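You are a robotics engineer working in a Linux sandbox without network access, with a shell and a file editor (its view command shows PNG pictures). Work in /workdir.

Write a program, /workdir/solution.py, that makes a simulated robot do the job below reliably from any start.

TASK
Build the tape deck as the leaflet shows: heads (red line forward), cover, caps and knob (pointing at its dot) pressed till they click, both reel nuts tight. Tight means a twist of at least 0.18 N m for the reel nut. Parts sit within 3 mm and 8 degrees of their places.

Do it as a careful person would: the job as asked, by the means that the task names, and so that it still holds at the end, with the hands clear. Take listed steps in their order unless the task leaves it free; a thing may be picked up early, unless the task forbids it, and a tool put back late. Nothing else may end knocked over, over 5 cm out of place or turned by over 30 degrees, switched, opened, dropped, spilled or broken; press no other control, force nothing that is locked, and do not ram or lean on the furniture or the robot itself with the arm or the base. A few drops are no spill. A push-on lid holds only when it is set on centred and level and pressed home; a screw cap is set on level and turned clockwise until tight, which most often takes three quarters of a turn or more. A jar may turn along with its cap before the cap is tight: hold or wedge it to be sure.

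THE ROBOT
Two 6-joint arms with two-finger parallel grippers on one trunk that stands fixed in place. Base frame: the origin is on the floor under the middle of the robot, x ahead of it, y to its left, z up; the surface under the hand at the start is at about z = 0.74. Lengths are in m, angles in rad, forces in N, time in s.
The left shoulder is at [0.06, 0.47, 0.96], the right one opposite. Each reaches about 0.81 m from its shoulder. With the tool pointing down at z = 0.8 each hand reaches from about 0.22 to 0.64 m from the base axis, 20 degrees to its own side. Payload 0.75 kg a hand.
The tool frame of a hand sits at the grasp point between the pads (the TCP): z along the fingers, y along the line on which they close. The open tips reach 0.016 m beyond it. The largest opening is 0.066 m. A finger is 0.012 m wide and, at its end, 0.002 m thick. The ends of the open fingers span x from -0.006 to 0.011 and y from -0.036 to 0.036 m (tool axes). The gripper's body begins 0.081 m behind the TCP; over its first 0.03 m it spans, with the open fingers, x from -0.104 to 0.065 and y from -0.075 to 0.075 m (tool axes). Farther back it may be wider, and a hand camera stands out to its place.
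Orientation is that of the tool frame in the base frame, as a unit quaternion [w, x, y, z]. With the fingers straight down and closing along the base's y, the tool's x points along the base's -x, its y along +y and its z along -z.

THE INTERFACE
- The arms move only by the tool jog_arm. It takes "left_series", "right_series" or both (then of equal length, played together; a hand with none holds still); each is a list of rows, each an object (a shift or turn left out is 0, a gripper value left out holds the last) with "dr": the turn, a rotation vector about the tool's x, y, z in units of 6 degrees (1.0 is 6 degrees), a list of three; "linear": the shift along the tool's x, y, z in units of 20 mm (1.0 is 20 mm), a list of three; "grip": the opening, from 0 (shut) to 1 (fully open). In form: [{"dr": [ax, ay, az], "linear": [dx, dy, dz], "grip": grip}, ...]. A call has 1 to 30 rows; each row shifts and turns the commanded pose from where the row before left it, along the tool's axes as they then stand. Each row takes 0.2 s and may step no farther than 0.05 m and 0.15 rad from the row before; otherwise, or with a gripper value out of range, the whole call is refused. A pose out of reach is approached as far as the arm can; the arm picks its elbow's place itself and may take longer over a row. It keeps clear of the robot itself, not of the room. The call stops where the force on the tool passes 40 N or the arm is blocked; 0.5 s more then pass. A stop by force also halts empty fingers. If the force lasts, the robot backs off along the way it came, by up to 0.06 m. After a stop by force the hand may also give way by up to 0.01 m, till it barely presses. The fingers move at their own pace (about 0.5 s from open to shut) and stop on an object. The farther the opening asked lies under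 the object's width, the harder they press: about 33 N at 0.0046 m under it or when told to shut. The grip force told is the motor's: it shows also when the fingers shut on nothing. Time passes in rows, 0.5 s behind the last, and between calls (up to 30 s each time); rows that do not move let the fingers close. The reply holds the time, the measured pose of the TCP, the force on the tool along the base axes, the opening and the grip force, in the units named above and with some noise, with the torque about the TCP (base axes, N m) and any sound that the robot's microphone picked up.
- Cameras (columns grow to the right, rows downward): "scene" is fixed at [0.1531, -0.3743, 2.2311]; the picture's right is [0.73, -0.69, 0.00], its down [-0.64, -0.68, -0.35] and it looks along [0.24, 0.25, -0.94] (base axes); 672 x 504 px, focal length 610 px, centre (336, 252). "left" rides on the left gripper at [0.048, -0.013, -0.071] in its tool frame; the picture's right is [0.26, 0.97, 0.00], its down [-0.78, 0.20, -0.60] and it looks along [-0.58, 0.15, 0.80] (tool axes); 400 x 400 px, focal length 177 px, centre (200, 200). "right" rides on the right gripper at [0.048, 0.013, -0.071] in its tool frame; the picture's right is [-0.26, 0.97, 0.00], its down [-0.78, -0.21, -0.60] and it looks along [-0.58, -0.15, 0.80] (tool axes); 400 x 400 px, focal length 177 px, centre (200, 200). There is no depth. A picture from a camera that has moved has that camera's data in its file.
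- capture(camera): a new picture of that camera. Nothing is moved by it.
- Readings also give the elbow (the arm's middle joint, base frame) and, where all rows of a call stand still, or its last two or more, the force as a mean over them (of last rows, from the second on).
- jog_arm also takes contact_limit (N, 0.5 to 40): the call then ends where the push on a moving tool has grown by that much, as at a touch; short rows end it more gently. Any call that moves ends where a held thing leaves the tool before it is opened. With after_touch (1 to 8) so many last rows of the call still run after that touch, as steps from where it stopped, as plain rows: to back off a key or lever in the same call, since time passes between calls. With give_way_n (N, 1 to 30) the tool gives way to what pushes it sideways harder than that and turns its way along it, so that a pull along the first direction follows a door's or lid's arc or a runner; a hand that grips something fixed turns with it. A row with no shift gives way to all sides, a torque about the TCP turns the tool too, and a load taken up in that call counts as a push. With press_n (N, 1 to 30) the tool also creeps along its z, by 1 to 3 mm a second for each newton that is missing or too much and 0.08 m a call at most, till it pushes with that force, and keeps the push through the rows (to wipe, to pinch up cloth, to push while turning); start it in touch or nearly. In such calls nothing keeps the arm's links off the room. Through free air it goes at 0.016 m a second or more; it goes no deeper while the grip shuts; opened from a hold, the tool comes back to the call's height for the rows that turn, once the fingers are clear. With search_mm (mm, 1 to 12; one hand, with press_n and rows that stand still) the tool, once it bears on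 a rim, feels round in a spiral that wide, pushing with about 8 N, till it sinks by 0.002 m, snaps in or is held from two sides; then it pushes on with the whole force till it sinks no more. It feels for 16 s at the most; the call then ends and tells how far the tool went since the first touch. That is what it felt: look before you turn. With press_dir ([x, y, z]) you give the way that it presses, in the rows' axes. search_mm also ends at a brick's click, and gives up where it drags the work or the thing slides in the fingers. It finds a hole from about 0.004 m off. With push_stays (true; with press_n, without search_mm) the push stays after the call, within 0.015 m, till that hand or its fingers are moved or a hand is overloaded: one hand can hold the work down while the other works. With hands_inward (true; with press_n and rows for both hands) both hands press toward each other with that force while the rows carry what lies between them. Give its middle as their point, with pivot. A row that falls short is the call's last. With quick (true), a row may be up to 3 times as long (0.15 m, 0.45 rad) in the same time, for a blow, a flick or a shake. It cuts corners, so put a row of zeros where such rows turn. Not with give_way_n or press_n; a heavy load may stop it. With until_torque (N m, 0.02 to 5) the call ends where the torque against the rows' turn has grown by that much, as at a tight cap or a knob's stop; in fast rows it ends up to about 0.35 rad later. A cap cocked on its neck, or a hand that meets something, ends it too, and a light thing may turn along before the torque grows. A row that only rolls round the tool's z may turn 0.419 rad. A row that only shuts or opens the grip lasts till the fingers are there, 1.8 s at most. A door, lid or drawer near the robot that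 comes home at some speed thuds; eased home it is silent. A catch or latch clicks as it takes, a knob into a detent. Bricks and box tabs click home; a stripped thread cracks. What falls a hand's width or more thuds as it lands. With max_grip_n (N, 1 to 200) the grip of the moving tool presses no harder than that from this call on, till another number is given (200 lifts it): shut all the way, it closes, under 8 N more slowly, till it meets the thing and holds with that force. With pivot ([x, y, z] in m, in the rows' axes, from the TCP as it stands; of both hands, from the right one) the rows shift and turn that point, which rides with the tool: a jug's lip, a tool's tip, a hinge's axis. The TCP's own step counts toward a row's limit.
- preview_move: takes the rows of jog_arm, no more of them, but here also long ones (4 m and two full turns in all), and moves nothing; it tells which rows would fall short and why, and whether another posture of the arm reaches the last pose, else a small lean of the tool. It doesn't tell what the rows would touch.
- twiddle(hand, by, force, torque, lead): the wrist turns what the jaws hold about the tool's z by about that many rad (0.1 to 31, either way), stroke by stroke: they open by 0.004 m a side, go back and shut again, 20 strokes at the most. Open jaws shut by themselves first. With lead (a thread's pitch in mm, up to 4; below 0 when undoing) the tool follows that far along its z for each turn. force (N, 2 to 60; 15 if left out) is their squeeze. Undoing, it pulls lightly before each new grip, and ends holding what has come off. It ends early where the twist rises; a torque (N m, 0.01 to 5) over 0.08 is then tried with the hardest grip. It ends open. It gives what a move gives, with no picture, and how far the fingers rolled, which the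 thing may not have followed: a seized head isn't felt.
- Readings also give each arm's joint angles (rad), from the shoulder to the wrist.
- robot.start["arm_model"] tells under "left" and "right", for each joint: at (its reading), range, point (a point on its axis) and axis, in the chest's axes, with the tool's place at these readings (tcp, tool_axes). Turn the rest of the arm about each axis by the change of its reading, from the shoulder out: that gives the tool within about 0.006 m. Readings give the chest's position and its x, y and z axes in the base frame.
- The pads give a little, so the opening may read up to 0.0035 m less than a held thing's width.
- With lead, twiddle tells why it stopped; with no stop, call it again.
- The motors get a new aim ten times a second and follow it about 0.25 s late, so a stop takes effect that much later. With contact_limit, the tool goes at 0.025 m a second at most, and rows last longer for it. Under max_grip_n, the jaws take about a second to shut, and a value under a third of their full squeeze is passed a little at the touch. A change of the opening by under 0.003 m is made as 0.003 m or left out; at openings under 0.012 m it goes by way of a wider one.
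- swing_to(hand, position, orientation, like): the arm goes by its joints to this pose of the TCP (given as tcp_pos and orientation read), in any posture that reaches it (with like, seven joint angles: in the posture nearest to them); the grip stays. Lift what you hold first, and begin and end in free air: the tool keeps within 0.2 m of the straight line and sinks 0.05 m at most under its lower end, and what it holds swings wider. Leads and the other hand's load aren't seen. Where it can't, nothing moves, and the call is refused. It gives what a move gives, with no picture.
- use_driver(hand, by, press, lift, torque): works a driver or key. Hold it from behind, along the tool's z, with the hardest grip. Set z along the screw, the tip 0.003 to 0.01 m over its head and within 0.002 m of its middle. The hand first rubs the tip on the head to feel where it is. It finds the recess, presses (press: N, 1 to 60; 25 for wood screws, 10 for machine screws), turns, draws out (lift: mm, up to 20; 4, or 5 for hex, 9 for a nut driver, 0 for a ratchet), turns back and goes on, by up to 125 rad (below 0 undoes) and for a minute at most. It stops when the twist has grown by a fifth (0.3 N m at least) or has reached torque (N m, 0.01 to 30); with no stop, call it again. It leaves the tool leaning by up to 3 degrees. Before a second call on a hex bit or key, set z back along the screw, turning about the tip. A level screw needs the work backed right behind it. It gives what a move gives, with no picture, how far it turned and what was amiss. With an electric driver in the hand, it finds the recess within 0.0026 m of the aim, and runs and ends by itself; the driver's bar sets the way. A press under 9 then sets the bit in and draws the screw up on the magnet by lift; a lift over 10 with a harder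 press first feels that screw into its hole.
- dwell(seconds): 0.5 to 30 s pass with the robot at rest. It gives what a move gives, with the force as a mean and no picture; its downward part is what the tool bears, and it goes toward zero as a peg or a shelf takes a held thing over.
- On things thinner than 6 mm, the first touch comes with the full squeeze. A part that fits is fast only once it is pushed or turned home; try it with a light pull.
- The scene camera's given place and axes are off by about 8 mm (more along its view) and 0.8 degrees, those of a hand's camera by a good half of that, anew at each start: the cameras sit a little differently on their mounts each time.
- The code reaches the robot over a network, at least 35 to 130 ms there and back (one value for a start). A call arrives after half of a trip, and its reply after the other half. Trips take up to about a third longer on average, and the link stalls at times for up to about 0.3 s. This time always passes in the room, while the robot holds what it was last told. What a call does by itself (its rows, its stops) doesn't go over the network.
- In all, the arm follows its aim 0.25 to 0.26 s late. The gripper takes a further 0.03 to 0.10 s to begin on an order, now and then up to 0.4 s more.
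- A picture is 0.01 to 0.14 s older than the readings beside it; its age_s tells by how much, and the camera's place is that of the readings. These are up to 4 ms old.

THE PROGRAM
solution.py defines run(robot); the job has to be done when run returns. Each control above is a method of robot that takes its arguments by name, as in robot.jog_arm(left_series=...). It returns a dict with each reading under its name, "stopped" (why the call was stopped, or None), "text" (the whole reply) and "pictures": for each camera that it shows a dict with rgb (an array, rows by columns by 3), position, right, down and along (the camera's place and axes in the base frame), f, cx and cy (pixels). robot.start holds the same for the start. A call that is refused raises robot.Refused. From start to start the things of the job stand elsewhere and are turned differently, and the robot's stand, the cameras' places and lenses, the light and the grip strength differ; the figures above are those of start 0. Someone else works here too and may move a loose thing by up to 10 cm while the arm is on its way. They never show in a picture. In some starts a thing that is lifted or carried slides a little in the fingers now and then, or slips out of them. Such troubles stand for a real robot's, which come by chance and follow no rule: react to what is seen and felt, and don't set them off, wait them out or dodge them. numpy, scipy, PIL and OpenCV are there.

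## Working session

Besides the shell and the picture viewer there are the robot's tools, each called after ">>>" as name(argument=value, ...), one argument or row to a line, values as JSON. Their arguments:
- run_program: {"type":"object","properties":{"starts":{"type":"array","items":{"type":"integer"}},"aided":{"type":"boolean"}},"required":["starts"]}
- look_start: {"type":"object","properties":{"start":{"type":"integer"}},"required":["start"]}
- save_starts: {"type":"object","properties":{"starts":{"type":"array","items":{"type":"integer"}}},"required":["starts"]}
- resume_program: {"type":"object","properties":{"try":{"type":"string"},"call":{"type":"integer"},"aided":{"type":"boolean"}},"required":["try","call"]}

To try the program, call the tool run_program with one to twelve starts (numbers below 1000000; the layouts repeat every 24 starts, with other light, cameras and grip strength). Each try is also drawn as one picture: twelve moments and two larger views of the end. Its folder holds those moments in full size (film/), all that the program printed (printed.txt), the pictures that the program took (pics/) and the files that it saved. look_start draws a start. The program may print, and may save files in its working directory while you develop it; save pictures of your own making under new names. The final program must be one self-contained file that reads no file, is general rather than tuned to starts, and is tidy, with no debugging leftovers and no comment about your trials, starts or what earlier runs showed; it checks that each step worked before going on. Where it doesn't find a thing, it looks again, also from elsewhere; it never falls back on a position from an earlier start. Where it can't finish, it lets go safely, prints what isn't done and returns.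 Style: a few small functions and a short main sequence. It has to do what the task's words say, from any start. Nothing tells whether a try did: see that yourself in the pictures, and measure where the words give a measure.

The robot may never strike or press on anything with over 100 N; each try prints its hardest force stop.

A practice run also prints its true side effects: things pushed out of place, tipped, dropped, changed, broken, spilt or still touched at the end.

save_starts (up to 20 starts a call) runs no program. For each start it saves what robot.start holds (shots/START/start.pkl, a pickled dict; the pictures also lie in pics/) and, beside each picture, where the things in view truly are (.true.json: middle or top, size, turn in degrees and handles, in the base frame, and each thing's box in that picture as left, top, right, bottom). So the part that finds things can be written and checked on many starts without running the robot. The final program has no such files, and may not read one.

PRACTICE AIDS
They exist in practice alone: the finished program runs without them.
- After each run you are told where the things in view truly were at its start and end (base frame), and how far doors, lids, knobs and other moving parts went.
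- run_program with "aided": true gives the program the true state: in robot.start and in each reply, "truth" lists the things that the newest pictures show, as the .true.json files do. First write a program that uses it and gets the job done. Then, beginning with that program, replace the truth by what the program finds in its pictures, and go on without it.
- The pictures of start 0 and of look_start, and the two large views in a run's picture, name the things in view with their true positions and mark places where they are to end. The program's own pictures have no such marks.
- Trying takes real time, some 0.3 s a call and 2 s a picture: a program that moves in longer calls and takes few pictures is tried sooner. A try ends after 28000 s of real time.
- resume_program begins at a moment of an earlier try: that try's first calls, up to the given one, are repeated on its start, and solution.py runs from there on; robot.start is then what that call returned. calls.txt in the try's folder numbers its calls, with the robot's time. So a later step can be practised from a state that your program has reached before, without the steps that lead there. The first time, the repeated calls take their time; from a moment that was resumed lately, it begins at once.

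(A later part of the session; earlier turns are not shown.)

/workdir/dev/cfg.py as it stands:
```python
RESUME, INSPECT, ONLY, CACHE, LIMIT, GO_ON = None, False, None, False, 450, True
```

```bash
cd /workdir && cat src/h_plan.py src/i_steps.py; cat dev/exp9.py
```

```text
# ---------------------------------------------------------------- choosing grasps

HOVER = 55 * MM
SPACE = np.array([5, 2.5]) * MM     # room left beside a part by the open fingers: as a rule, and at the least
REGRASP = 2.5
AT_TIP = shift(-TIP_MIDDLE, 0, -TIP)


class Grasps:
    """Tool poses in a part's frame, each with the width that it spans and its cost; at a rim they come from the side."""

    def __init__(self, frames, widths, costs=0., at_rim=False):
        self.frames, self.widths, self.costs, self.at_rim = frames, np.broadcast_to(widths, len(frames)), costs, at_rim


def flank_grasps(kind):
    """Fingers on two flanks, pitched about the line on which they close, and reaching more or less far down."""
    shape = SHAPES[kind]
    sides = {'knob': turn(EZ, np.arange(0, 360, 15) * DEG), 'cover': shift(z=14 * MM) @ YAWS[[9, 27]]}.get(kind, YAWS[:1])
    if kind.endswith('head'):
        sides = np.r_[YAWS[::9], shift(z=-4 * MM) @ turn(EX, [np.pi / 2, -np.pi / 2])]
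    side, pitch, depth = grid(range(len(sides)), np.arange(-180, 180, 7.5 if shape.is_round else 10) * DEG, [-.3, .1, .4, .7])
    frames = sides[side] @ turn(EY, np.pi + pitch) @ shift(z=depth * min(shape.size[2] / 2, .01)) @ AT_TIP
    widths = shape.size[0] if shape.is_round else np.ptp(frames[:, :3, 1] @ shape.hull.T, axis=1)
    return Grasps(frames, widths, .7 - depth + 3 * (abs(frames[:, 2, 1]) > .5) * (1.7 - depth))


def hub_grasps(kind):
    """The fingertips in two of a reel's windows, as deep as the tape lets them, on either side of its hub."""
    depth = 2 * MM if kind == 'full reel' else 5 * MM
    spin, pitch = grid([0, np.pi], np.arange(-50, 51, 5) * DEG)
    corner = shift(x=5 * MM * np.clip(pitch / (25 * DEG), -1, 1))
    return Grasps(shift(1.2 * depth + MM, 0, 6 * MM - depth) @ turn(EZ, spin) @ turn(EY, np.pi + pitch) @ corner @ AT_TIP, 42 * MM)


def rim_grasps():
    """A reel's rim between the fingers, best at a spoke; they slope down towards the hub to keep the hand off the table."""
    spin, slope, side = grid(np.arange(-60, 60, 5) * DEG, np.radians([25, 29, 33, 38]), [np.pi / 2, -np.pi / 2])
    width = 12 * MM * (1 + np.sin(slope)) / np.cos(slope)
    frames = (turn(EZ, np.pi + spin) @ shift(-63.5 * MM, 0, -6 * MM) @ turn(EY, np.pi / 2 + slope)
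              @ shift(-width / 2, 0, 12 * MM) @ turn(EZ, side) @ AT_TIP)
    return Grasps(frames, width, 3 * slope + ramp(abs(spin), 5 * DEG, 20 * DEG), True)


def rim_holds():
    """How the reel lies between the fingers once it is lifted, its far side drooping a little."""
    frames = shift(-42 * MM, 0, 2 * MM) @ turn(EY, 93 * DEG) @ turn(EZ, [np.pi / 2, -np.pi / 2]) @ AT_TIP
    return Grasps(frames, 12 * MM, at_rim=True)


def fingertip_pushes():
    """The shut fingers with their lowest corner just over a point."""
    pitch, roll = grid(np.arange(-45, 46, 7.5) * DEG, np.radians([-30, -15, 0, 15, 30]))
    frames = shift(z=3 * MM) @ turn(EX, roll) @ turn(EY, np.pi + pitch) @ shift(x=4 * MM * np.sign(pitch)) @ AT_TIP
    return Grasps(frames, 0., 3 * abs(roll))


def spun(pose):
    """The turn about a round part's axis that brings its y level."""
    return turn(EZ, np.arctan2(pose[2, 1], pose[2, 0]))


def alike(kind, pose):
    """All poses in which the part looks and works the same."""
    if not SHAPES[kind].is_round or kind == 'knob':
        return pose[None]
    if kind in REELS:
        return pose @ YAWS[::12]
    poses = pose @ spun(pose) @ YAWS
    return poses if kind in ONE_WAY_UP or pose[2, 2] > .9 else np.r_[poses, poses @ turn(EX, np.pi)]


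class Reaches:
    """How the arm can get at a part in each of some poses with each of some grasps."""

    def __init__(self, arm, poses, grasps, room, slantwise=False, load=None):
        """The hand comes and goes from above or, if it may, slantwise along its fingers; load is the part's hull."""
        self.arm, self.grasps, self.poses, self.room = arm, grasps, poses, room
        size = len(poses), len(grasps.frames)
        self.cost, self.q = np.full(size, np.inf), np.zeros(size + (6,), np.float32)
        self.way, self.space = np.zeros(size + (3,), np.float32), np.zeros(size)
        steep = (poses[:, 2, :3] @ grasps.frames[:, :3, 2].T < -.42) & (abs(poses[:, 2, :3] @ grasps.frames[:, :3, 1].T) < .55)
        wrists = grasps.frames[:, :3, 3] - HAND * grasps.frames[:, :3, 2]
        near = np.array([norm(place(pose, wrists) - arm.cal[:3], axis=1) < norm(ELBOW) + FOREARM + .01 for pose in poses])
        options = np.argwhere(near & (steep | grasps.at_rim))
        for batch in np.array_split(options, len(options) // 1000 + 1):
            for slanted_way in [True] if grasps.at_rim else [False, True][:1 + slantwise]:
                self.consider(*batch.T, slanted_way, load)

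    def posture(self, tools, ways):
        """The better wrist posture for each tool pose and the way to it, with its cost."""
        q = self.arm.solve(tools)
        cost = strain(q)
        for way in [ways, EZ][:1 + self.grasps.at_rim]:
            over = self.arm.solve(frame(p=HOVER * way) @ tools)
            cost = np.maximum(cost, strain(over)) + np.where(abs(q - over).max(-1) < .7, 0, np.inf)
        return q[np.arange(len(q)), cost.argmin(1)], cost.min(1)

    def leeway(self, tools, ways, width, loads):
        """The space that the fingers have beside the part on their way; zero where something is in that way."""
        room, i, space = self.room, np.arange(len(tools)), np.zeros(len(tools))
        for height in (0, .01, .02, .035, HOVER):
            lift = frame(p=height * ways[i])
            free = room.fingers(lift @ tools[i], OPEN if height == HOVER else width + 2 * SPACE[1])
            if height in (0, HOVER):
                free = np.minimum(free, room.clearance(lift @ tools[i], width))
            if loads is not None and height:
                free = np.minimum(free, room.above(place(lift, loads[i]), 0).min(-1))
            i = i[free > MM]
        roomy = np.min([room.fingers(frame(p=h * ways[i]) @ tools[i], width + 2 * SPACE[0], 2) for h in (0, .015)], 0) > MM
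        space[i] = np.where(roomy, *SPACE)
        return space

    def consider(self, p, g, slantwise, load):
        tools = self.poses[p] @ self.grasps.frames[g]
        ways = -tools[:, :3, 2] if slantwise else np.broadcast_to(EZ, (len(p), 3))
        q, cost = self.posture(tools, ways)
        if not self.grasps.at_rim:
            gaze = angle_between(-tools[:, 2, :3], self.arm.mount()[:3, 2])
            cost += 2.4 * (1 + tools[:, 2, 2]) + 4 * abs(tools[:, 2, 1]) + .3 * gaze ** 2 + slantwise
        space = np.zeros(len(p))
        for width in np.unique(self.grasps.widths.round(4)):
            i = np.nonzero((cost < self.cost[p, g]) & (abs(self.grasps.widths[g] - width) < 1e-4))[0]
            space[i] = self.leeway(tools[i], ways[i], width, None if load is None else place(self.poses[p[i]], load))
        cost += np.select([space == SPACE[0], space > 0], [0, 1.2], np.inf)
        cost[space > 0] += ramp(self.room.body(tools[space > 0], 6), .012, 0)
        i = cost < self.cost[p, g]
        self.cost[p[i], g[i]], self.q[p[i], g[i]], self.way[p[i], g[i]], self.space[p[i], g[i]] = cost[i], q[i], ways[i], space[i]

    def best(self, extra=0.):
        """The cheapest move, given what else each pose or grasp costs."""
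        total = self.cost + extra
        return Move(self, np.unravel_index(total.argmin(), total.shape), total.min())


class Move:
    """One way for an arm to get at a part; the empty hand comes and goes along way."""

    def __init__(self, reaches, index, cost):
        self.arm, self.cost, self.pose, self.q = reaches.arm, cost, reaches.poses[index[0]].copy(), np.float64(reaches.q[index])
        self.grasp, self.width = reaches.grasps.frames[index[1]], reaches.grasps.widths[index[1]]
        self.way, self.opening = reaches.way[index], self.width + 2 * reaches.space[index]
        self.at_rim = reaches.grasps.at_rim

    def tool(self, offset=np.zeros(3)):
        return frame(p=offset) @ self.pose @ self.grasp


def cheapest(moves):
    return min(moves, key=lambda move: move.cost)


def free_places(part, room, arms, yaws):
    """Spots to put a part down, near it or within both arms' reach, and at which of the yaws it has room there."""
    half = part.shape.size[:2] / 2 + 5 * MM
    x, y = grid(np.arange(TABLE_EDGE, .2, .01), np.arange(-.6, .61, .01))
    spots = np.c_[x, y, np.where(over_deck(np.c_[x, y]), 0, TABLE)]
    footprints = place(yaws, box_points(*np.c_[-half, half] / MM, (0, 0), 10))
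    level = np.array([(abs(room.above(spots[:, None] + F, 2)) < MM).all(1) & (x + F[:, 0].min() > TABLE_EDGE + .012)
                      for F in footprints]).T
    crowding = sum(ramp(room.above(spots[:, None] + circle(half[0] + r, 20), 2), 0, -r - .005).mean(1) for r in (.005, .02, .04))
    left, right = (np.maximum(norm(spots[:, :2] - arm.cal[:2], axis=1), .5) for arm in arms)
    distances = [norm(spots[:, :2] - part.middle[:2], axis=1), np.maximum(left, right) + over_deck(spots),
                 np.maximum(left, right + .06), np.maximum(left + .06, right), np.maximum(left, right) + ~over_deck(spots)]
    chosen = np.unique([np.where(level.any(1), d + .25 * crowding - .03 * level.mean(1), np.inf).argmin() for d in distances])
    return spots[chosen], level[chosen]


def stop_ways(part):
    """The ways in which a part may be put down between two grasps, upright first."""
    ways = rests(part.kind)
    if part.kind.endswith('head'):
        return [ways[1], *ways[3:]]
    if part.pose[2, 2] > .9 or part.kind in REELS:
        return ways[:1]
    spin = inv(spun(part.pose)) if part.kind == 'knob' else np.eye(4)
    return ways[:1] + [lying(part.shape, turn(EY, angle) @ spin) for angle in (np.pi / 2, -np.pi / 2)]


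class Plan:
    """The cheapest ways to bring a part to its goal, putting it down between grasps where one grasp won't do."""

    def __init__(self, arms, part, step, room, whim=0.):
        """With whim, chance has a say among grasps that are nearly as good as the best."""
        self.arms, self.part, self.room, self.whim, self.stops = arms, part, room, whim, None
        self.grasps = hub_grasps(part.kind) if part.kind in REELS else flank_grasps(part.kind)
        self.goals = [shift(z=h) @ step.poses for h in step.releases]
        if part.kind == 'full reel' and part.on_stand():
            self.grasps, self.goals = rim_holds(), [shift(z=h * MM) @ step.poses for h in (11.5, 12.5, 13.5)]
        self.onward = {arm: self.to_goal(arm, self.grasps, self.goals[::2])[0] for arm in arms}

    def to_goal(self, arm, grasps, goals):
        """What it costs each grasp to end at the goal or just above it, and the best move of all."""
        options = [(Reaches(arm, poses, grasps, self.room), 250 * (poses[0, 2, 3] - goals[0][0, 2, 3])) for poses in goals]
        return np.min([r.cost.min(0) + extra for r, extra in options], 0), cheapest(r.best(extra) for r, extra in options)

    def add_stops(self):
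        """Works out, for places to put the part down, what it costs to go on from them."""
        ways, yaws = stop_ways(self.part), YAWS[::2]
        spots, level = free_places(self.part, self.room, self.arms, yaws)
        self.stops = np.concatenate([frame(p=spot) @ yaws @ way for spot in spots for way in ways])
        self.cramped = np.where(np.repeat(level, len(ways), 0), 0, np.inf).reshape(-1, 1)
        costs = {arm: Reaches(arm, self.stops, self.grasps, self.room).cost + self.cramped for arm in self.arms}
        for _ in range(3):
            self.after = REGRASP + np.min([(costs[a] + self.grasps.costs + self.onward[a]).min(1) for a in self.arms], 0)
            if len(self.goals[0]) > 1:
                upright = self.after.reshape(-1, len(yaws))[::len(ways)]
                upright[:] = upright.min(1, keepdims=True)
            for arm in self.arms:
                self.onward[arm] = np.minimum(self.onward[arm], (costs[arm] + self.after[:, None]).min(0))

    def first_move(self):
        part, grasps = self.part, rim_grasps() if self.grasps.at_rim else self.grasps
        loose = part.shape.hull if part.middle[2] < TRAY + 2 * MM else None
        reaches = [Reaches(arm, alike(part.kind, part.pose), grasps, self.room, loose is not None, loose) for arm in self.arms]
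        chance = self.whim * RANDOM.random(reaches[0].cost.shape) ** .1
        while True:
            move = cheapest(r.best(grasps.costs + chance + np.resize(self.onward[r.arm], len(grasps.frames))) for r in reaches)
            if self.stops is not None or grasps.at_rim or move.cost < 2 + REGRASP:
                break
            self.add_stops()
        return move

    def to_stop(self, arm, held):
        if self.stops is None:
            self.add_stops()
        after = np.minimum(self.after, 30)[:, None] + self.cramped
        return cheapest(Reaches(arm, shift(z=h) @ self.stops, held, self.room).best(after + 250 * h) for h in (0, 1.5 * MM, 3 * MM))

    def next_move(self, move, finish=True):
        """Where to take the part that is held as in that move, and whether that is its goal."""
        held = Grasps(move.grasp[None], move.width, at_rim=move.at_rim)
        final = best = self.to_goal(move.arm, held, self.goals)[1]
        if not held.at_rim and (final.cost > 2 + REGRASP or self.stops is not None or not finish):
            best = cheapest([self.to_stop(move.arm, held)] + [final] * finish)
        if np.isinf(best.cost):
            raise Trouble(f'no place for the {self.part.kind}')
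        return best, best is final


def touch_moves(arms, part, room, whim, offsets=((0, 0, 0),)):
    """The cheapest ways to set the shut fingertips on a part's top, at each of some offsets from its middle."""
    pushes, moves = fingertip_pushes(), []
    for arm, spot in product(arms, np.r_[part.middle[:2], part.top()] + offsets):
        reaches = Reaches(arm, frame(p=spot) @ YAWS, pushes, room, len(offsets) > 1)
        cost = reaches.cost + pushes.costs
        order = np.argsort(cost + whim * RANDOM.random(cost.shape), axis=None)[:min(40, np.isfinite(cost).sum())]
        moves += [Move(reaches, index, cost[index]) for index in zip(*np.unravel_index(order, cost.shape))]
    if not moves:
        raise Unreachable('there is no way to get at it')
    return moves


def best_drag(plan):
    """A touch on a part, best behind its middle lest it tip, and a free shift from there that makes it easiest to grasp."""
    part, room, offsets = plan.part, plan.room, circle(1, 24)[:, None] * np.arange(1, 16)[:, None] * .01
    moves = touch_moves(plan.arms, part, room, 5, np.r_[[[0, 0, 0]], circle(.22 * part.shape.size[0], 8)])
    middles, costs = part.middle + offsets, []
    open_ground = ((room.above(offsets[:, :, None] + place(part.pose, .7 * part.shape.hull), 0) > 0).all(-1)
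                   & (room.above(middles, 0) < .03) & (middles[..., 0] > TABLE_EDGE + .04))
    for move in moves:
        tools, ahead = frame(p=offsets) @ move.tool(), unit(offsets) @ (move.pose[:3, 3] - part.middle)
        free = (open_ground & (ahead < MM) & (room.fingers(tools, 0) > 2 * MM) & (room.body(tools) > 7 * MM)
                & (abs(move.arm.solve(tools) - move.q).max(-1) < .8).any(-1))
        cost = move.cost + 6 * ramp(room.body(tools, 6), .025, .005) + 3 * ramp(ahead, -4 * MM, 0)
        costs.append(np.maximum.accumulate(np.where(free, cost, np.inf), 1)[:, 2::3])
    possible = np.isfinite(costs).any(0)
    ends, costs = offsets[:, 2::3][possible], np.array(costs)[:, possible]
    if not len(ends):
        raise Unreachable('it is hemmed in')
    poses = np.concatenate(frame(p=ends)[:, None] @ alike(part.kind, part.pose)[::3])
    ease = sum(np.exp(-(Reaches(arm, poses, plan.grasps, room).cost + plan.onward[arm]) / 2) for arm in plan.arms)
    ease = ease.reshape(len(ends), -1).sum(1)
    if ease.any():
        worth = np.log(ease + 1e-30) - 15 * norm(ends, axis=1) - .5 * costs.min(0)
    else:
        worth = .5 * norm(ends, axis=1) - norm(part.middle + ends - moves[0].arm.cal[:3], axis=1)
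    return moves[costs[:, worth.argmax()].argmin()], ends[worth.argmax()]


def turning_move(arms, poses, room):
    """The cheapest grasp on the knob that can follow it through all these poses."""
    grasps, moves = flank_grasps('knob'), []
    for reaches in (Reaches(arm, poses, grasps, room) for arm in arms):
        smooth = abs(np.diff(reaches.q, axis=0)).max((0, 2)) < .3
        first = (np.arange(len(poses)) == 0)[:, None]
        moves.append(reaches.best(np.where(first & smooth, reaches.cost.max(0) + grasps.costs, np.inf)))
    if np.isinf(cheapest(moves).cost):
        raise Trouble('no way to turn the knob')
    return cheapest(moves)


def screw_stroke(arms, pose, room):
    """The longest clockwise sweep round a nut, as the move that begins it and the joint angles along it."""
    grasps, options = flank_grasps('reel nut'), []
    poses = pose @ YAWS[::-1]
    for arm in arms:
        reaches = Reaches(arm, poses, grasps, room)
        for first, g in np.argwhere(np.isfinite(reaches.cost)):
            turns = (first + np.arange(13)) % len(poses)
            q, cost = reaches.q[turns, g], reaches.cost[turns, g]
            steps = np.argmin(np.r_[np.isfinite(cost[1:]) & (abs(np.diff(q, axis=0)).max(1) < .45), False])
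            if steps:
                options.append((cost[:steps + 1].mean() + grasps.costs[g] + 20 / steps, reaches, (first, g), steps))
    if not options:
        raise Trouble('no way to turn the nut')
    cost, reaches, index, steps = min(options, key=lambda option: option[0])
    return Move(reaches, index, cost), steps * 10 * DEG


# ---------------------------------------------------------------- the leaflet's steps

POSTS = GUIDE_POSTS + [PINCH_POST]
NUT_TIGHT = 37 * MM


class Step:
    """A kind of part, the place of its middle, how far it slides into that place (all mm), and whether it clicks."""

    def __init__(self, kind, spot, height, slide, clicks=False):
        self.kind, self.goal, self.slide, self.clicks = kind, frame(p=np.r_[spot, height] * MM), slide * MM, clicks
        self.poses = self.goal @ YAWS if kind in REELS else alike(kind, self.goal)
        self.home = NUT_TIGHT if kind == 'reel nut' else height * MM
        self.releases = np.array([-2.5, 0, 2.5] if clicks else [0, 1.5, 3] if slide < 20 else [0, 2.5, 5, 7.5]) * MM

    def askew(self, pose):
        """By what angle a part at this place is turned from how it belongs."""
        return angle_between(self.poses[:, :3, 0], pose[:3, 0]).min()


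STEPS = ([Step(kind, socket, 20, 8, True) for kind, socket in zip(('erase head', 'record head', 'play head'), SOCKETS)]
         + [Step('cover', SOCKETS[1], 17.5, 30, True), Step('knob', KNOB_SHAFT, 10, 10.5, True)]
         + [Step('spacer', post, 5, 33) for post in POSTS]
         + [Step(kind, post, 17, 23) for kind, post in zip(('guide roller', 'guide roller', 'pinch roller'), POSTS)]
         + [Step('cap', post, 30.5, 9, True) for post in POSTS]
         + [Step('reel table', spindle, 8, 37) for spindle in SPINDLES]
         + [Step(kind, spindle, 22, 21) for kind, spindle in zip(REELS, SPINDLES)]
         + [Step('reel nut', spindle, 44, 2.5) for spindle in SPINDLES])
ONLY = {73: [18, 19], 79: [4, 18], 93: [18, 19], 84: [18, 19], 75: [5, 8], 88: [5, 8], 92: [3]}
CACHE, LIMIT = True, 300
_pecks, _thread = PECKS, thread_on
def thread_on(nut, move, step):
    global PECKS
    a = RANDOM.random() * 7
    PECKS = np.r_[np.outer([4.5, 3.5, 2.5], [np.cos(a), np.sin(a), 0]) * MM, _pecks] if step is STEPS[18] else _pecks
    _thread(nut, move, step)
def tighten(bench, nut):
    raise Failure('skip')
_do = do_step
def do_step(bench, step):
    if step.kind == 'knob':
        good = step.goal, step.poses
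        step.goal = step.goal @ turn(EZ, .2); step.poses = step.goal[None]
        _do(bench, step); step.goal, step.poses = good
        knob = [p for p in bench.parts if p.kind == 'knob'][0]
        point_knob(bench, knob, step); bench.examine(knob, step); return
    try: _do(bench, step)
    except Failure as e:
        if str(e) != 'skip': raise
        for p in bench.parts:
            if p.kind == step.kind and norm(p.middle - step.goal[:3, 3]) < .01: p.fitted = True
```

```bash
cd /workdir && sed -i 's/False, 450, True/False, 650, True/' dev/cfg.py && cat dev/cfg.py && ./build.sh dev/hooks.py dev/cfg.py dev/exp8.py && cat dev/sum.py && cat dev/st.sh dev/j.sh && cp -r src src_v10
```

```text
RESUME, INSPECT, ONLY, CACHE, LIMIT, GO_ON = None, False, None, False, 650, True
2114 solution.py
import sys,glob,re
for d in sorted(glob.glob('/workdir/runs/%03d_start*'%int(sys.argv[1])),key=lambda d:int(d.split('start')[-1])):
    if sys.argv[2:] and d.split('start')[-1] not in sys.argv[2:]: continue
    steps=[]; 
    for l in open(d+'/dev.txt'):
        m=re.match(r'\s*(\d+)\s+(\d+) (.*)',l)
        if not m: print(l.rstrip()[:200]); continue
        t,x=int(m[2]),m[3]
        if x.startswith('====='): steps.append([x.split()[1],t,[],t]); continue
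        if not steps: steps.append(['S',0,[],0])
        e=steps[-1][2]; steps[-1][3]=t
        if x.startswith('TROUBLE'): e.append('!'+x[8:38])
        elif x.startswith('FAILED'): e.append('FAILED')
        elif x.startswith('drag'): e.append('drag')
        elif x.startswith('seek'): e.append('seek')
        elif x.startswith('move'): e.append('m')
        elif x.startswith('pushed'): e.append('push')
        elif x.startswith('stroke'): e.append('t')
        elif 'SLID' in x: e.append('slid')
        elif 'view is left' in x: e.append('noview')
    print(d.split('start')[-1],'|'.join(' %s:%ds %s '%(s[0],s[3]-s[1],' '.join(s[2])) for s in steps if s[2] not in(['m'],['m','m'],['m','t']) or s[3]-s[1]>(420 if s[0] in('18','19') else 190)))
#!/bin/sh
# st.sh run start step [grep -v pattern]
awk -v s="$3" '/=====/{on=($4==s)} on' /workdir/runs/0$1_start$2/dev.txt | grep -vE "${4:-identify|lined up|at grasp}" | sed -E 's/ +/ /g; s/\[ /[/g; s/ \]/]/g; s/np\.//g' | cut -c1-${5:-150}
#!/bin/sh
# j.sh run start from to [width]
awk -v a=$3 -v b=$4 '$1>=a && $1<=b' /workdir/runs/0$1_start$2/jog.txt | sed -E 's/(left|right) joints allow[^]]*\]//; s/ +/ /g; s/\[ /[/g; s/ \]/]/g; s/the commanded pose is now the measured one//' | cut -c1-${5:-250}
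```

>>> run_program(
  starts=[96,98,100,101,102,104,105,106,109,111],
)

```text
start 96: the program ran to its end; ended at 3537 s after 1834 calls; force stops 0; side effects: none; picture: runs/031_start96/film.png
truly, at the start (base frame, m): reel table middle [0.741, 0.374, 0.748], turned -113.0 degrees; full reel middle [0.616, 0.223, 0.782], turned -111.0 degrees; reel table middle [0.706, -0.46, 0.748], turned 24.0 degrees; empty reel middle [0.657, -0.338, 0.782], turned -74.0 degrees; roller spacer middle [0.42, 0.411, 0.745], turned 127.0 degrees; guide roller middle [0.515, -0.505, 0.747], turned 16.0 degrees; roller spacer middle [0.323, 0.211, 0.745], turned 29.0 degrees; guide roller middle [0.621, -0.542, 0.747], turned 34.0 degrees; roller spacer middle [0.354, -0.005, 0.745], turned -122.0 degrees; pinch roller middle [0.335, -0.172, 0.747], turned 154.0 degrees; reel nut middle [0.34, -0.444, 0.749], turned 143.0 degrees; reel nut middle [0.455, -0.489, 0.749], turned -178.0 degrees; roller cap middle [0.362, -0.257, 0.746], turned -94.0 degrees; roller cap middle [0.431, -0.342, 0.758], turned 74.0 degrees; roller cap middle [0.336, -0.38, 0.746], turned -114.0 degrees; erase head middle [0.523, 0.152, 0.75], turned -35.0 degrees
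truly, at the end (base frame, m): reel table middle [0.344, -0.037, 0.748], turned -110.0 degrees; full reel middle [0.583, 0.03, 0.837], turned -76.0 degrees; empty reel middle [0.583, -0.13, 0.821], turned -27.0 degrees; guide roller middle [0.485, 0.088, 0.832], turned 149.0 degrees; guide roller middle [0.485, -0.188, 0.832], turned 16.0 degrees; pinch roller middle [0.433, -0.144, 0.832], turned -59.0 degrees; reel nut middle [0.583, 0.03, 0.852], turned -152.0 degrees; reel nut middle [0.583, -0.13, 0.852], turned 100.0 degrees; roller cap middle [0.485, 0.088, 0.847], turned 176.0 degrees; roller cap middle [0.485, -0.188, 0.847], turned -147.0 degrees; roller cap middle [0.433, -0.144, 0.847], turned 121.0 degrees; head cover middle [0.457, -0.038, 0.833], turned -90.0 degrees; speed knob middle [0.422, 0.075, 0.825], turned -91.0 degrees
FAILED 15 dev time limit

start 98: the program ran to its end; ended at 3775 s after 1962 calls; force stops 1, the hardest at 40 N; side effects: none; picture: runs/031_start98/film.png
truly, at the start (base frame, m): reel table middle [0.745, 0.431, 0.748], turned -26.0 degrees; full reel middle [0.753, 0.284, 0.782], turned -99.0 degrees; reel table middle [0.689, -0.449, 0.748], turned -106.0 degrees; empty reel middle [0.716, -0.311, 0.782], turned -60.0 degrees; roller spacer middle [0.5, 0.305, 0.757], turned 159.0 degrees; guide roller middle [0.377, -0.03, 0.747], turned 54.0 degrees; roller spacer middle [0.381, 0.196, 0.747], turned 173.0 degrees; guide roller middle [0.701, -0.208, 0.747], turned -115.0 degrees; roller spacer middle [0.601, 0.458, 0.745], turned -34.0 degrees; pinch roller middle [0.645, -0.516, 0.747], turned 138.0 degrees; reel nut middle [0.472, -0.455, 0.749], turned -113.0 degrees; reel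 nut middle [0.532, -0.504, 0.749], turned -162.0 degrees; roller cap middle [0.387, -0.289, 0.746], turned 178.0 degrees; roller cap middle [0.488, -0.285, 0.758], turned -171.0 degrees; roller cap middle [0.481, -0.319, 0.758], turned -165.0 degrees; erase head middle [0.465, 0.23, 0.758], turned -96.0 degrees
truly, at the end (base frame, m): full reel middle [0.633, 0.08, 0.837], turned -32.0 degrees; reel table middle [0.633, -0.08, 0.823], turned -19.0 degrees; empty reel middle [0.633, -0.08, 0.837], turned -116.0 degrees; guide roller middle [0.535, 0.138, 0.832], turned 38.0 degrees; guide roller middle [0.535, -0.138, 0.832], turned -140.0 degrees; pinch roller middle [0.483, -0.094, 0.832], turned 140.0 degrees; reel nut middle [0.633, 0.08, 0.852], turned -57.0 degrees; reel nut middle [0.633, -0.08, 0.852], turned 141.0 degrees; roller cap middle [0.483, -0.094, 0.847], turned 1.0 degrees; roller cap middle [0.535, 0.138, 0.847], turned 130.0 degrees; roller cap middle [0.535, -0.138, 0.847], turned 32.0 degrees; head cover middle [0.507, 0.012, 0.833], turned -90.0 degrees; speed knob middle [0.472, 0.125, 0.825], turned -89.0 degrees

start 100: the program ran to its end; ended at 2499 s after 1238 calls; force stops 0; side effects: none; picture: runs/031_start100/film.png
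truly, at the start (base frame, m): reel table middle [0.622, 0.184, 0.748], turned -143.0 degrees; full reel middle [0.53, 0.129, 0.782], turned -113.0 degrees; reel table middle [0.615, -0.349, 0.748], turned 82.0 degrees; empty reel middle [0.476, -0.465, 0.782], turned -97.0 degrees; roller spacer middle [0.539, 0.284, 0.745], turned -37.0 degrees; guide roller middle [0.224, -0.55, 0.747], turned 122.0 degrees; roller spacer middle [0.248, -0.138, 0.745], turned 33.0 degrees; guide roller middle [0.598, -0.205, 0.747], turned 92.0 degrees; roller spacer middle [0.26, 0.049, 0.745], turned -66.0 degrees; pinch roller middle [0.611, -0.426, 0.747], turned -22.0 degrees; reel nut middle [0.303, -0.616, 0.749], turned 105.0 degrees; reel nut middle [0.476, -0.607, 0.749], turned -31.0 degrees; roller cap middle [0.276, -0.389, 0.758], turned -42.0 degrees; roller cap middle [0.282, -0.438, 0.758], turned -134.0 degrees; roller cap middle [0.319, -0.477, 0.758], turned -14.0 degrees; erase head middle [0.419, 0.045, 0.75], turned -98.0 degrees
truly, at the end (base frame, m): reel table middle [0.483, -0.07, 0.823], turned -149.0 degrees; full reel middle [0.483, -0.07, 0.837], turned -102.0 degrees; reel table middle [0.483, -0.23, 0.823], turned -51.0 degrees; empty reel middle [0.483, -0.23, 0.837], turned 27.0 degrees; guide roller middle [0.385, -0.288, 0.832], turned 142.0 degrees; guide roller middle [0.385, -0.012, 0.832], turned 92.0 degrees; roller spacer middle [0.385, -0.012, 0.82], turned -127.0 degrees; pinch roller middle [0.333, -0.244, 0.832], turned 67.0 degrees; reel nut middle [0.483, -0.23, 0.852], turned 172.0 degrees; reel nut middle [0.483, -0.07, 0.852], turned -129.0 degrees; roller cap middle [0.385, -0.012, 0.847], turned 160.0 degrees; roller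 cap middle [0.385, -0.288, 0.847], turned 102.0 degrees; roller cap middle [0.333, -0.244, 0.847], turned 124.0 degrees; head cover middle [0.357, -0.138, 0.833], turned -90.0 degrees; speed knob middle [0.322, -0.025, 0.825], turned -91.0 degrees

start 101: the program ran to its end; ended at 2940 s after 1452 calls; force stops 0; side effects: none; picture: runs/031_start101/film.png
truly, at the start (base frame, m): reel table middle [0.638, 0.33, 0.748], turned -172.0 degrees; full reel middle [0.554, 0.141, 0.782], turned -95.0 degrees; reel table middle [0.252, -0.605, 0.748], turned -113.0 degrees; empty reel middle [0.521, -0.441, 0.782], turned -83.0 degrees; roller spacer middle [0.512, 0.317, 0.745], turned 93.0 degrees; guide roller middle [0.446, -0.449, 0.753], turned 98.0 degrees; roller spacer middle [0.237, -0.171, 0.745], turned -53.0 degrees; guide roller middle [0.237, -0.42, 0.747], turned 5.0 degrees; roller spacer middle [0.502, 0.246, 0.745], turned -72.0 degrees; pinch roller middle [0.347, -0.408, 0.759], turned 82.0 degrees; reel nut middle [0.395, -0.53, 0.761], turned 81.0 degrees; reel nut middle [0.471, -0.545, 0.749], turned -60.0 degrees; roller cap middle [0.272, -0.355, 0.746], turned 50.0 degrees; roller cap middle [0.344, -0.455, 0.758], turned -83.0 degrees; roller cap middle [0.24, -0.524, 0.746], turned -177.0 degrees; erase head middle [0.441, 0.073, 0.75], turned 171.0 degrees
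truly, at the end (base frame, m): reel table middle [0.483, -0.07, 0.823], turned 37.0 degrees; full reel middle [0.483, -0.07, 0.837], turned -98.0 degrees; reel table middle [0.483, -0.23, 0.823], turned 64.0 degrees; empty reel middle [0.484, -0.23, 0.837], turned 108.0 degrees; guide roller middle [0.385, -0.288, 0.832], turned 18.0 degrees; roller spacer middle [0.385, -0.012, 0.82], turned 46.0 degrees; guide roller middle [0.386, -0.012, 0.832], turned -167.0 degrees; pinch roller middle [0.333, -0.244, 0.832], turned 167.0 degrees; reel nut middle [0.483, -0.07, 0.852], turned -91.0 degrees; reel nut middle [0.483, -0.23, 0.852], turned 63.0 degrees; roller cap middle [0.385, -0.012, 0.847], turned -35.0 degrees; roller cap middle [0.385, -0.288, 0.847], turned -173.0 degrees; roller cap middle [0.333, -0.244, 0.847], turned -124.0 degrees; head cover middle [0.357, -0.138, 0.833], turned -90.0 degrees; speed knob middle [0.322, -0.025, 0.825], turned -93.0 degrees

start 102: the program ran to its end; ended at 2254 s after 1056 calls; force stops 0; side effects: none; picture: runs/031_start102/film.png
truly, at the start (base frame, m): reel table middle [0.586, 0.264, 0.748], turned -108.0 degrees; full reel middle [0.525, 0.122, 0.782], turned -98.0 degrees; reel table middle [0.61, -0.538, 0.748], turned 72.0 degrees; empty reel middle [0.601, -0.42, 0.782], turned -91.0 degrees; roller spacer middle [0.612, 0.155, 0.745], turned -79.0 degrees; guide roller middle [0.291, -0.633, 0.747], turned -21.0 degrees; roller spacer middle [0.239, -0.011, 0.745], turned -28.0 degrees; guide roller middle [0.436, -0.648, 0.747], turned 40.0 degrees; roller spacer middle [0.251, 0.128, 0.745], turned 159.0 degrees; pinch roller middle [0.493, -0.521, 0.747], turned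 -166.0 degrees; reel nut middle [0.366, -0.527, 0.761], turned -9.0 degrees; reel nut middle [0.432, -0.569, 0.749], turned 49.0 degrees; roller cap middle [0.349, -0.372, 0.758], turned 173.0 degrees; roller cap middle [0.253, -0.37, 0.746], turned -6.0 degrees; erase head middle [0.446, 0.075, 0.75], turned 180.0 degrees; record head middle [0.511, 0.264, 0.75], turned -4.0 degrees
truly, at the end (base frame, m): reel table middle [0.483, -0.07, 0.823], turned -89.0 degrees; full reel middle [0.483, -0.07, 0.837], turned -99.0 degrees; reel table middle [0.483, -0.23, 0.823], turned 0.0 degrees; empty reel middle [0.483, -0.23, 0.837], turned 149.0 degrees; guide roller middle [0.385, -0.012, 0.832], turned -175.0 degrees; roller spacer middle [0.385, -0.012, 0.82], turned 46.0 degrees; guide roller middle [0.385, -0.288, 0.832], turned -158.0 degrees; pinch roller middle [0.333, -0.244, 0.832], turned 139.0 degrees; reel nut middle [0.483, -0.07, 0.852], turned -46.0 degrees; reel nut middle [0.483, -0.23, 0.852], turned -90.0 degrees; roller cap middle [0.385, -0.012, 0.847], turned -50.0 degrees; roller cap middle [0.333, -0.244, 0.847], turned -101.0 degrees; roller cap middle [0.385, -0.288, 0.847], turned 47.0 degrees; head cover middle [0.357, -0.138, 0.833], turned -90.0 degrees; speed knob middle [0.322, -0.025, 0.825], turned -92.0 degrees

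start 104: the program ran to its end; ended at 2393 s after 1142 calls; force stops 0; side effects: none; picture: runs/031_start104/film.png
truly, at the start (base frame, m): reel table middle [0.488, 0.407, 0.748], turned -163.0 degrees; full reel middle [0.525, 0.158, 0.782], turned -146.0 degrees; reel table middle [0.532, -0.592, 0.748], turned -121.0 degrees; empty reel middle [0.565, -0.421, 0.782], turned -64.0 degrees; roller spacer middle [0.3, -0.007, 0.745], turned -30.0 degrees; guide roller middle [0.301, -0.18, 0.747], turned -79.0 degrees; roller spacer middle [0.516, 0.321, 0.745], turned -78.0 degrees; guide roller middle [0.662, -0.245, 0.747], turned -173.0 degrees; roller spacer middle [0.321, 0.407, 0.745], turned 2.0 degrees; pinch roller middle [0.42, -0.62, 0.747], turned 132.0 degrees; reel nut middle [0.295, -0.537, 0.749], turned 108.0 degrees; reel nut middle [0.421, -0.552, 0.761], turned -65.0 degrees; roller cap middle [0.291, -0.346, 0.746], turned 150.0 degrees; roller cap middle [0.293, -0.447, 0.746], turned -23.0 degrees; roller cap middle [0.386, -0.498, 0.758], turned -81.0 degrees; erase head middle [0.378, 0.085, 0.758], turned -94.0 degrees
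truly, at the end (base frame, m): reel table middle [0.533, -0.07, 0.823], turned -122.0 degrees; full reel middle [0.533, -0.07, 0.837], turned 149.0 degrees; reel table middle [0.533, -0.23, 0.823], turned 144.0 degrees; empty reel middle [0.533, -0.23, 0.837], turned 115.0 degrees; roller spacer middle [0.435, -0.012, 0.82], turned -44.0 degrees; guide roller middle [0.435, -0.012, 0.832], turned -84.0 degrees; guide roller middle [0.435, -0.288, 0.832], turned 180.0 degrees; pinch roller middle [0.383, -0.244, 0.832], turned 168.0 degrees; reel nut middle [0.533, -0.23, 0.852], turned -140.0 degrees; reel nut middle [0.533, -0.07, 0.852], turned 27.0 degrees; roller cap middle [0.435, -0.012, 0.847], turned 75.0 degrees; roller cap middle [0.383, -0.244, 0.847], turned -26.0 degrees; roller cap middle [0.435, -0.288, 0.847], turned 12.0 degrees; erase head middle [0.407, -0.101, 0.832], turned -90.0 degrees; record head middle [0.407, -0.138, 0.831], turned -89.0 degrees; head cover middle [0.407, -0.138, 0.833], turned -90.0 degrees

start 105: the program ran to its end; ended at 2336 s after 1157 calls; force stops 0; side effects: none; picture: runs/031_start105/film.png
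truly, at the start (base frame, m): reel table middle [0.573, 0.247, 0.748], turned -98.0 degrees; full reel middle [0.655, 0.126, 0.782], turned -108.0 degrees; reel table middle [0.627, -0.592, 0.748], turned 5.0 degrees; empty reel middle [0.594, -0.435, 0.782], turned -99.0 degrees; roller spacer middle [0.447, 0.217, 0.745], turned -102.0 degrees; guide roller middle [0.454, -0.4, 0.759], turned 46.0 degrees; roller spacer middle [0.297, 0.287, 0.745], turned 177.0 degrees; guide roller middle [0.391, -0.634, 0.747], turned 172.0 degrees; roller spacer middle [0.475, 0.071, 0.745], turned 140.0 degrees; pinch roller middle [0.538, -0.537, 0.747], turned -171.0 degrees; reel nut middle [0.368, -0.584, 0.749], turned -120.0 degrees; reel nut middle [0.473, -0.534, 0.749], turned 141.0 degrees; roller cap middle [0.302, -0.363, 0.746], turned -101.0 degrees; roller cap middle [0.371, -0.434, 0.758], turned -92.0 degrees; roller cap middle [0.303, -0.41, 0.746], turned 31.0 degrees; erase head middle [0.528, 0.108, 0.75], turned -179.0 degrees
truly, at the end (base frame, m): reel table middle [0.533, -0.07, 0.823], turned -102.0 degrees; full reel middle [0.533, -0.07, 0.837], turned -94.0 degrees; reel table middle [0.533, -0.23, 0.823], turned -89.0 degrees; empty reel middle [0.533, -0.23, 0.837], turned -91.0 degrees; guide roller middle [0.435, -0.012, 0.832], turned -4.0 degrees; guide roller middle [0.435, -0.288, 0.832], turned -112.0 degrees; roller spacer middle [0.435, -0.012, 0.82], turned 158.0 degrees; pinch roller middle [0.383, -0.244, 0.832], turned -125.0 degrees; reel nut middle [0.533, -0.23, 0.852], turned 88.0 degrees; reel nut middle [0.533, -0.07, 0.852], turned -81.0 degrees; roller cap middle [0.435, -0.012, 0.847], turned 98.0 degrees; roller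 cap middle [0.435, -0.288, 0.847], turned -59.0 degrees; roller cap middle [0.383, -0.244, 0.847], turned -177.0 degrees; head cover middle [0.407, -0.138, 0.833], turned -90.0 degrees; speed knob middle [0.372, -0.025, 0.825], turned -88.0 degrees

start 106: the program ran to its end; ended at 2405 s after 1190 calls; force stops 0; side effects: none; picture: runs/031_start106/film.png
truly, at the start (base frame, m): reel table middle [0.666, 0.228, 0.748], turned 34.0 degrees; full reel middle [0.632, 0.11, 0.782], turned -93.0 degrees; reel table middle [0.645, -0.528, 0.748], turned 108.0 degrees; empty reel middle [0.547, -0.434, 0.782], turned -74.0 degrees; guide roller middle [0.48, -0.567, 0.747], turned 128.0 degrees; roller spacer middle [0.296, 0.138, 0.745], turned 76.0 degrees; guide roller middle [0.623, -0.364, 0.747], turned 122.0 degrees; roller spacer middle [0.296, 0.015, 0.745], turned 84.0 degrees; pinch roller middle [0.352, -0.59, 0.747], turned -78.0 degrees; reel nut middle [0.285, -0.567, 0.749], turned 178.0 degrees; reel nut middle [0.425, -0.628, 0.749], turned -168.0 degrees; roller cap middle [0.282, -0.227, 0.746], turned -13.0 degrees; roller cap middle [0.345, -0.422, 0.758], turned -112.0 degrees; roller cap middle [0.304, -0.407, 0.746], turned 25.0 degrees; erase head middle [0.505, 0.068, 0.75], turned 108.0 degrees; record head middle [0.571, 0.212, 0.75], turned 73.0 degrees
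truly, at the end (base frame, m): reel table middle [0.533, -0.07, 0.823], turned 15.0 degrees; full reel middle [0.533, -0.07, 0.837], turned -61.0 degrees; reel table middle [0.533, -0.23, 0.823], turned 13.0 degrees; empty reel middle [0.534, -0.23, 0.837], turned -98.0 degrees; guide roller middle [0.435, -0.288, 0.832], turned -12.0 degrees; guide roller middle [0.435, -0.012, 0.832], turned 96.0 degrees; roller spacer middle [0.435, -0.012, 0.82], turned 36.0 degrees; pinch roller middle [0.383, -0.244, 0.832], turned -151.0 degrees; reel nut middle [0.533, -0.07, 0.852], turned -96.0 degrees; reel nut middle [0.533, -0.23, 0.852], turned -3.0 degrees; roller cap middle [0.435, -0.012, 0.847], turned 75.0 degrees; roller cap middle [0.435, -0.288, 0.847], turned -2.0 degrees; roller cap middle [0.383, -0.244, 0.847], turned -80.0 degrees; head cover middle [0.407, -0.138, 0.833], turned -90.0 degrees; speed knob middle [0.372, -0.025, 0.825], turned -88.0 degrees

start 109: the program ran to its end; ended at 2521 s after 1191 calls; force stops 0; side effects: none; picture: runs/031_start109/film.png
truly, at the start (base frame, m): reel table middle [0.637, 0.329, 0.748], turned 136.0 degrees; full reel middle [0.607, 0.088, 0.782], turned -142.0 degrees; reel table middle [0.347, -0.717, 0.748], turned 77.0 degrees; empty reel middle [0.523, -0.506, 0.782], turned -63.0 degrees; roller spacer middle [0.46, 0.077, 0.745], turned 109.0 degrees; guide roller middle [0.424, -0.57, 0.747], turned -175.0 degrees; roller spacer middle [0.482, 0.183, 0.745], turned 85.0 degrees; guide roller middle [0.51, -0.405, 0.747], turned -143.0 degrees; roller spacer middle [0.248, 0.006, 0.745], turned -64.0 degrees; pinch roller middle [0.321, -0.588, 0.759], turned 127.0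 degrees; reel nut middle [0.268, -0.569, 0.749], turned -4.0 degrees; reel nut middle [0.378, -0.605, 0.761], turned -90.0 degrees; roller cap middle [0.234, -0.364, 0.746], turned 75.0 degrees; roller cap middle [0.246, -0.441, 0.746], turned -9.0 degrees; roller cap middle [0.225, -0.551, 0.746], turned -55.0 degrees; erase head middle [0.379, 0.063, 0.758], turned -87.0 degrees
truly, at the end (base frame, m): full reel middle [0.483, -0.12, 0.837], turned 147.0 degrees; reel table middle [0.483, -0.28, 0.823], turned 120.0 degrees; empty reel middle [0.483, -0.28, 0.837], turned -84.0 degrees; guide roller middle [0.385, -0.338, 0.832], turned -113.0 degrees; guide roller middle [0.385, -0.062, 0.832], turned 76.0 degrees; pinch roller middle [0.333, -0.294, 0.832], turned 52.0 degrees; reel nut middle [0.483, -0.28, 0.852], turned 65.0 degrees; reel nut middle [0.483, -0.12, 0.852], turned -27.0 degrees; roller cap middle [0.385, -0.062, 0.847], turned -115.0 degrees; roller cap middle [0.385, -0.338, 0.847], turned 39.0 degrees; roller cap middle [0.333, -0.294, 0.847], turned -75.0 degrees; head cover middle [0.357, -0.188, 0.833], turned -90.0 degrees; speed knob middle [0.322, -0.075, 0.825], turned -90.0 degrees

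start 111: the program ran to its end; ended at 2517 s after 1208 calls; force stops 1, the hardest at 40 N; side effects: none; picture: runs/031_start111/film.png
truly, at the start (base frame, m): reel table middle [0.719, 0.316, 0.748], turned -162.0 degrees; full reel middle [0.596, 0.223, 0.782], turned -84.0 degrees; reel table middle [0.552, -0.431, 0.748], turned -173.0 degrees; empty reel middle [0.601, -0.345, 0.782], turned -63.0 degrees; roller spacer middle [0.632, 0.35, 0.745], turned 36.0 degrees; guide roller middle [0.275, -0.256, 0.747], turned 132.0 degrees; roller spacer middle [0.272, 0.142, 0.745], turned -20.0 degrees; guide roller middle [0.547, -0.513, 0.747], turned -132.0 degrees; roller spacer middle [0.498, 0.274, 0.745], turned 160.0 degrees; pinch roller middle [0.347, -0.338, 0.747], turned -178.0 degrees; reel nut middle [0.293, -0.497, 0.749], turned -177.0 degrees; reel nut middle [0.391, -0.517, 0.749], turned 142.0 degrees; roller cap middle [0.3, -0.306, 0.746], turned 130.0 degrees; roller cap middle [0.312, -0.386, 0.746], turned -100.0 degrees; roller cap middle [0.31, -0.426, 0.746], turned -67.0 degrees; erase head middle [0.501, 0.161, 0.75], turned 71.0 degrees
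truly, at the end (base frame, m): reel table middle [0.533, 0.03, 0.823], turned 124.0 degrees; full reel middle [0.533, 0.03, 0.837], turned -34.0 degrees; reel table middle [0.533, -0.13, 0.823], turned 78.0 degrees; empty reel middle [0.533, -0.13, 0.837], turned -17.0 degrees; roller spacer middle [0.383, -0.144, 0.82], turned 70.0 degrees; guide roller middle [0.435, 0.088, 0.832], turned 65.0 degrees; roller spacer middle [0.435, 0.088, 0.82], turned 132.0 degrees; guide roller middle [0.435, -0.188, 0.832], turned 23.0 degrees; pinch roller middle [0.383, -0.144, 0.832], turned 24.0 degrees; reel nut middle [0.533, -0.13, 0.852], turned 99.0 degrees; reel nut middle [0.533, 0.03, 0.852], turned -142.0 degrees; roller cap middle [0.435, 0.088, 0.847], turned 96.0 degrees; roller cap middle [0.435, -0.188, 0.847], turned 151.0 degrees; roller cap middle [0.383, -0.144, 0.847], turned -157.0 degrees; head cover middle [0.407, -0.038, 0.833], turned -90.0 degrees; speed knob middle [0.372, 0.075, 0.825], turned -91.0 degrees
```

```bash
cd /workdir && python3 dev/sum.py 31 && dev/st.sh 31 96 15 'identify|lined up|at grasp' 170 | head -90
```

```text
96  0:310s m m slid m slid m slid m | 3:195s seek m slid m push | 7:88s m slid !a pose is out of reach | 14:408s seek seek seek seek seek m | 15:653s seek seek seek seek seek seek seek seek m FAILED 
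98  1:527s m m slid m !the right hand has met somethi m m push push push push | 2:130s m !it has slipped out of the fing m | 4:146s m !it is no longer where it was seek m | 6:522s seek seek seek seek m m | 9:162s drag drag drag drag seek m | 14:68s m slid | 17:234s m !the fingers did not close on i m !the fingers did not close on i m !the fingers did not close on i m !it has slipped out of the fing m | 18:484s m m t | 19:537s m t 
100  0:281s seek noview seek m m | 4:101s m noview | 6:100s seek m 
101  0:290s seek seek m m | 2:296s m m slid m m | 4:78s m slid | 6:158s seek m m | 9:291s seek seek m !it is no longer where it was m | 14:116s m !it has slipped out of the fing m 
102  8:58s m slid | 9:69s m slid | 19:361s m slid t 
104  0:143s m slid m | 1:143s m slid m | 2:133s m slid m | 4:157s seek m push 
105  3:90s m slid | 13:82s m !it has slipped out of the fing m | 15:113s m !it has slipped out of the fing m 
106  1:213s m m slid m slid | 5:80s m slid | 7:113s m m slid | 8:79s m !there is no way to get at it 
109  1:238s m !it has slipped out of the fing seek m m | 3:129s m push | 4:118s m slid | 7:204s m m m | 9:117s m !the fingers did not close on i seek m | 18:342s m slid t 
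111  0:167s m slid m | 4:195s m m m 
1064 2005 ===== 15 reel table
1084 2043 seek reel table 8 [120 313 -18] 0.36
1090 2057 inspected reel table [120.14 313.56 -18.5] -> reel table [134.66 309.31 -49.85] up [0. 1. 0.] score 0.04
1128 2116 seek reel table 18 [-103 93 24] 0.28
1135 2130 inspected reel table [-103.91 93.03 24.65] -> reel table [-102.24 115.27 5.25] up [0.67 0.66 -0.34] score 0.14
1172 2185 seek reel table 18 [-260 304 -66] 0.56 [-260 475 -66] 0.51 [-258 -459 -66] 0.47 [-264 -293 -66] 0.43
1179 2200 inspected reel table [-260.95 304.69 -66.5] -> reel table [-255.23 302.94 -49.85] up [0. 1. 0.] score -0.11
1185 2215 inspected reel table [-260.07 475.57 -66.5] -> reel table [-269.56 479.33 -49.85] up [0. 1. 0.] score -0.12
1192 2232 inspected reel table [-258.45 -459.7 -66.5] -> reel table [-263.33 -449.31 -49.85] up [0. 1. 0.] score -0.02
1198 2244 inspected reel table [-264.31 -293.4 -66.5] -> reel table [-259.71 -291.23 -49.85] up [0. 1. 0.] score -0.08
1237 2305 seek reel table 18 [-243 34 -49] 0.41 [-31 31 24] 0.28
1244 2320 inspected reel table [-243.46 34.13 -49.85] -> reel table [-243.44 30.82 -49.85] up [0. 1. 0.] score -0.12
1250 2331 inspected reel table [-31.65 31.86 24.65] -> reel table [-37.4 15.72 19.06] up [-0.25 0.96 0.1] score 0.28
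1267 2361 seek reel table 8
1306 2429 seek reel table 18
1344 2491 seek reel table 18 [-260 303 -66] 0.50 [-259 475 -66] 0.47 [-259 -458 -66] 0.44 [-261 -290 -66] 0.43
1351 2506 inspected reel table [-260.76 303.86 -66.5] -> reel table [-253.05 307.48 -49.85] up [0. 1. 0.] score -0.11
1357 2521 inspected reel table [-259.94 475.69 -66.5] -> reel table [-250.89 465.98 -49.85] up [0. 1. 0.] score -0.14
1364 2537 inspected reel table [-259.9 -458.39 -66.5] -> reel table [-265.35 -444.52 -49.85] up [0. 1. 0.] score -0.00
1370 2550 inspected reel table [-261.8 -290.35 -66.5] -> reel table [-252.78 -288.03 -49.85] up [0. 1. 0.] score -0.10
1409 2610 seek reel table 18 [215 422 -66] 1.36 [-242 33 -49] 0.41
1416 2625 inspected reel table [215.72 422.6 -66.5] -> reel table [215.2 422.37 -66.5] up [0. 0. 1.] score 1.17
1422 2635 inspected reel table [215.2 422.37 -66.5] -> reel table [215.22 422.39 -66.5] up [0. 0. 1.] score 1.14
1422 2635 move left tool z [0.6 -0.09 -0.79] x [-0.78 0.12 -0.61] way [0. 0. 1.] cost 6.0
1424 2640 hover reel table score 1.25 moved [0.66 -0.53 0.]
1431 2650 gripped 46.0 of 49.3 miss in tool [-1.96 -0.8 0.1 1.7 -10. 3.81]
1433 2652 gauge 0.76 was 0.13 shift [-2.85 0.02 0.95] turn [0. 0.18 0.] w 46.0
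1433 2652 next False [-185. 10. -66.5] up [0. 0. 1.] tool z [0.61 0. -0.79] cost 4.2
1434 2658 FAILED dev time limit
```

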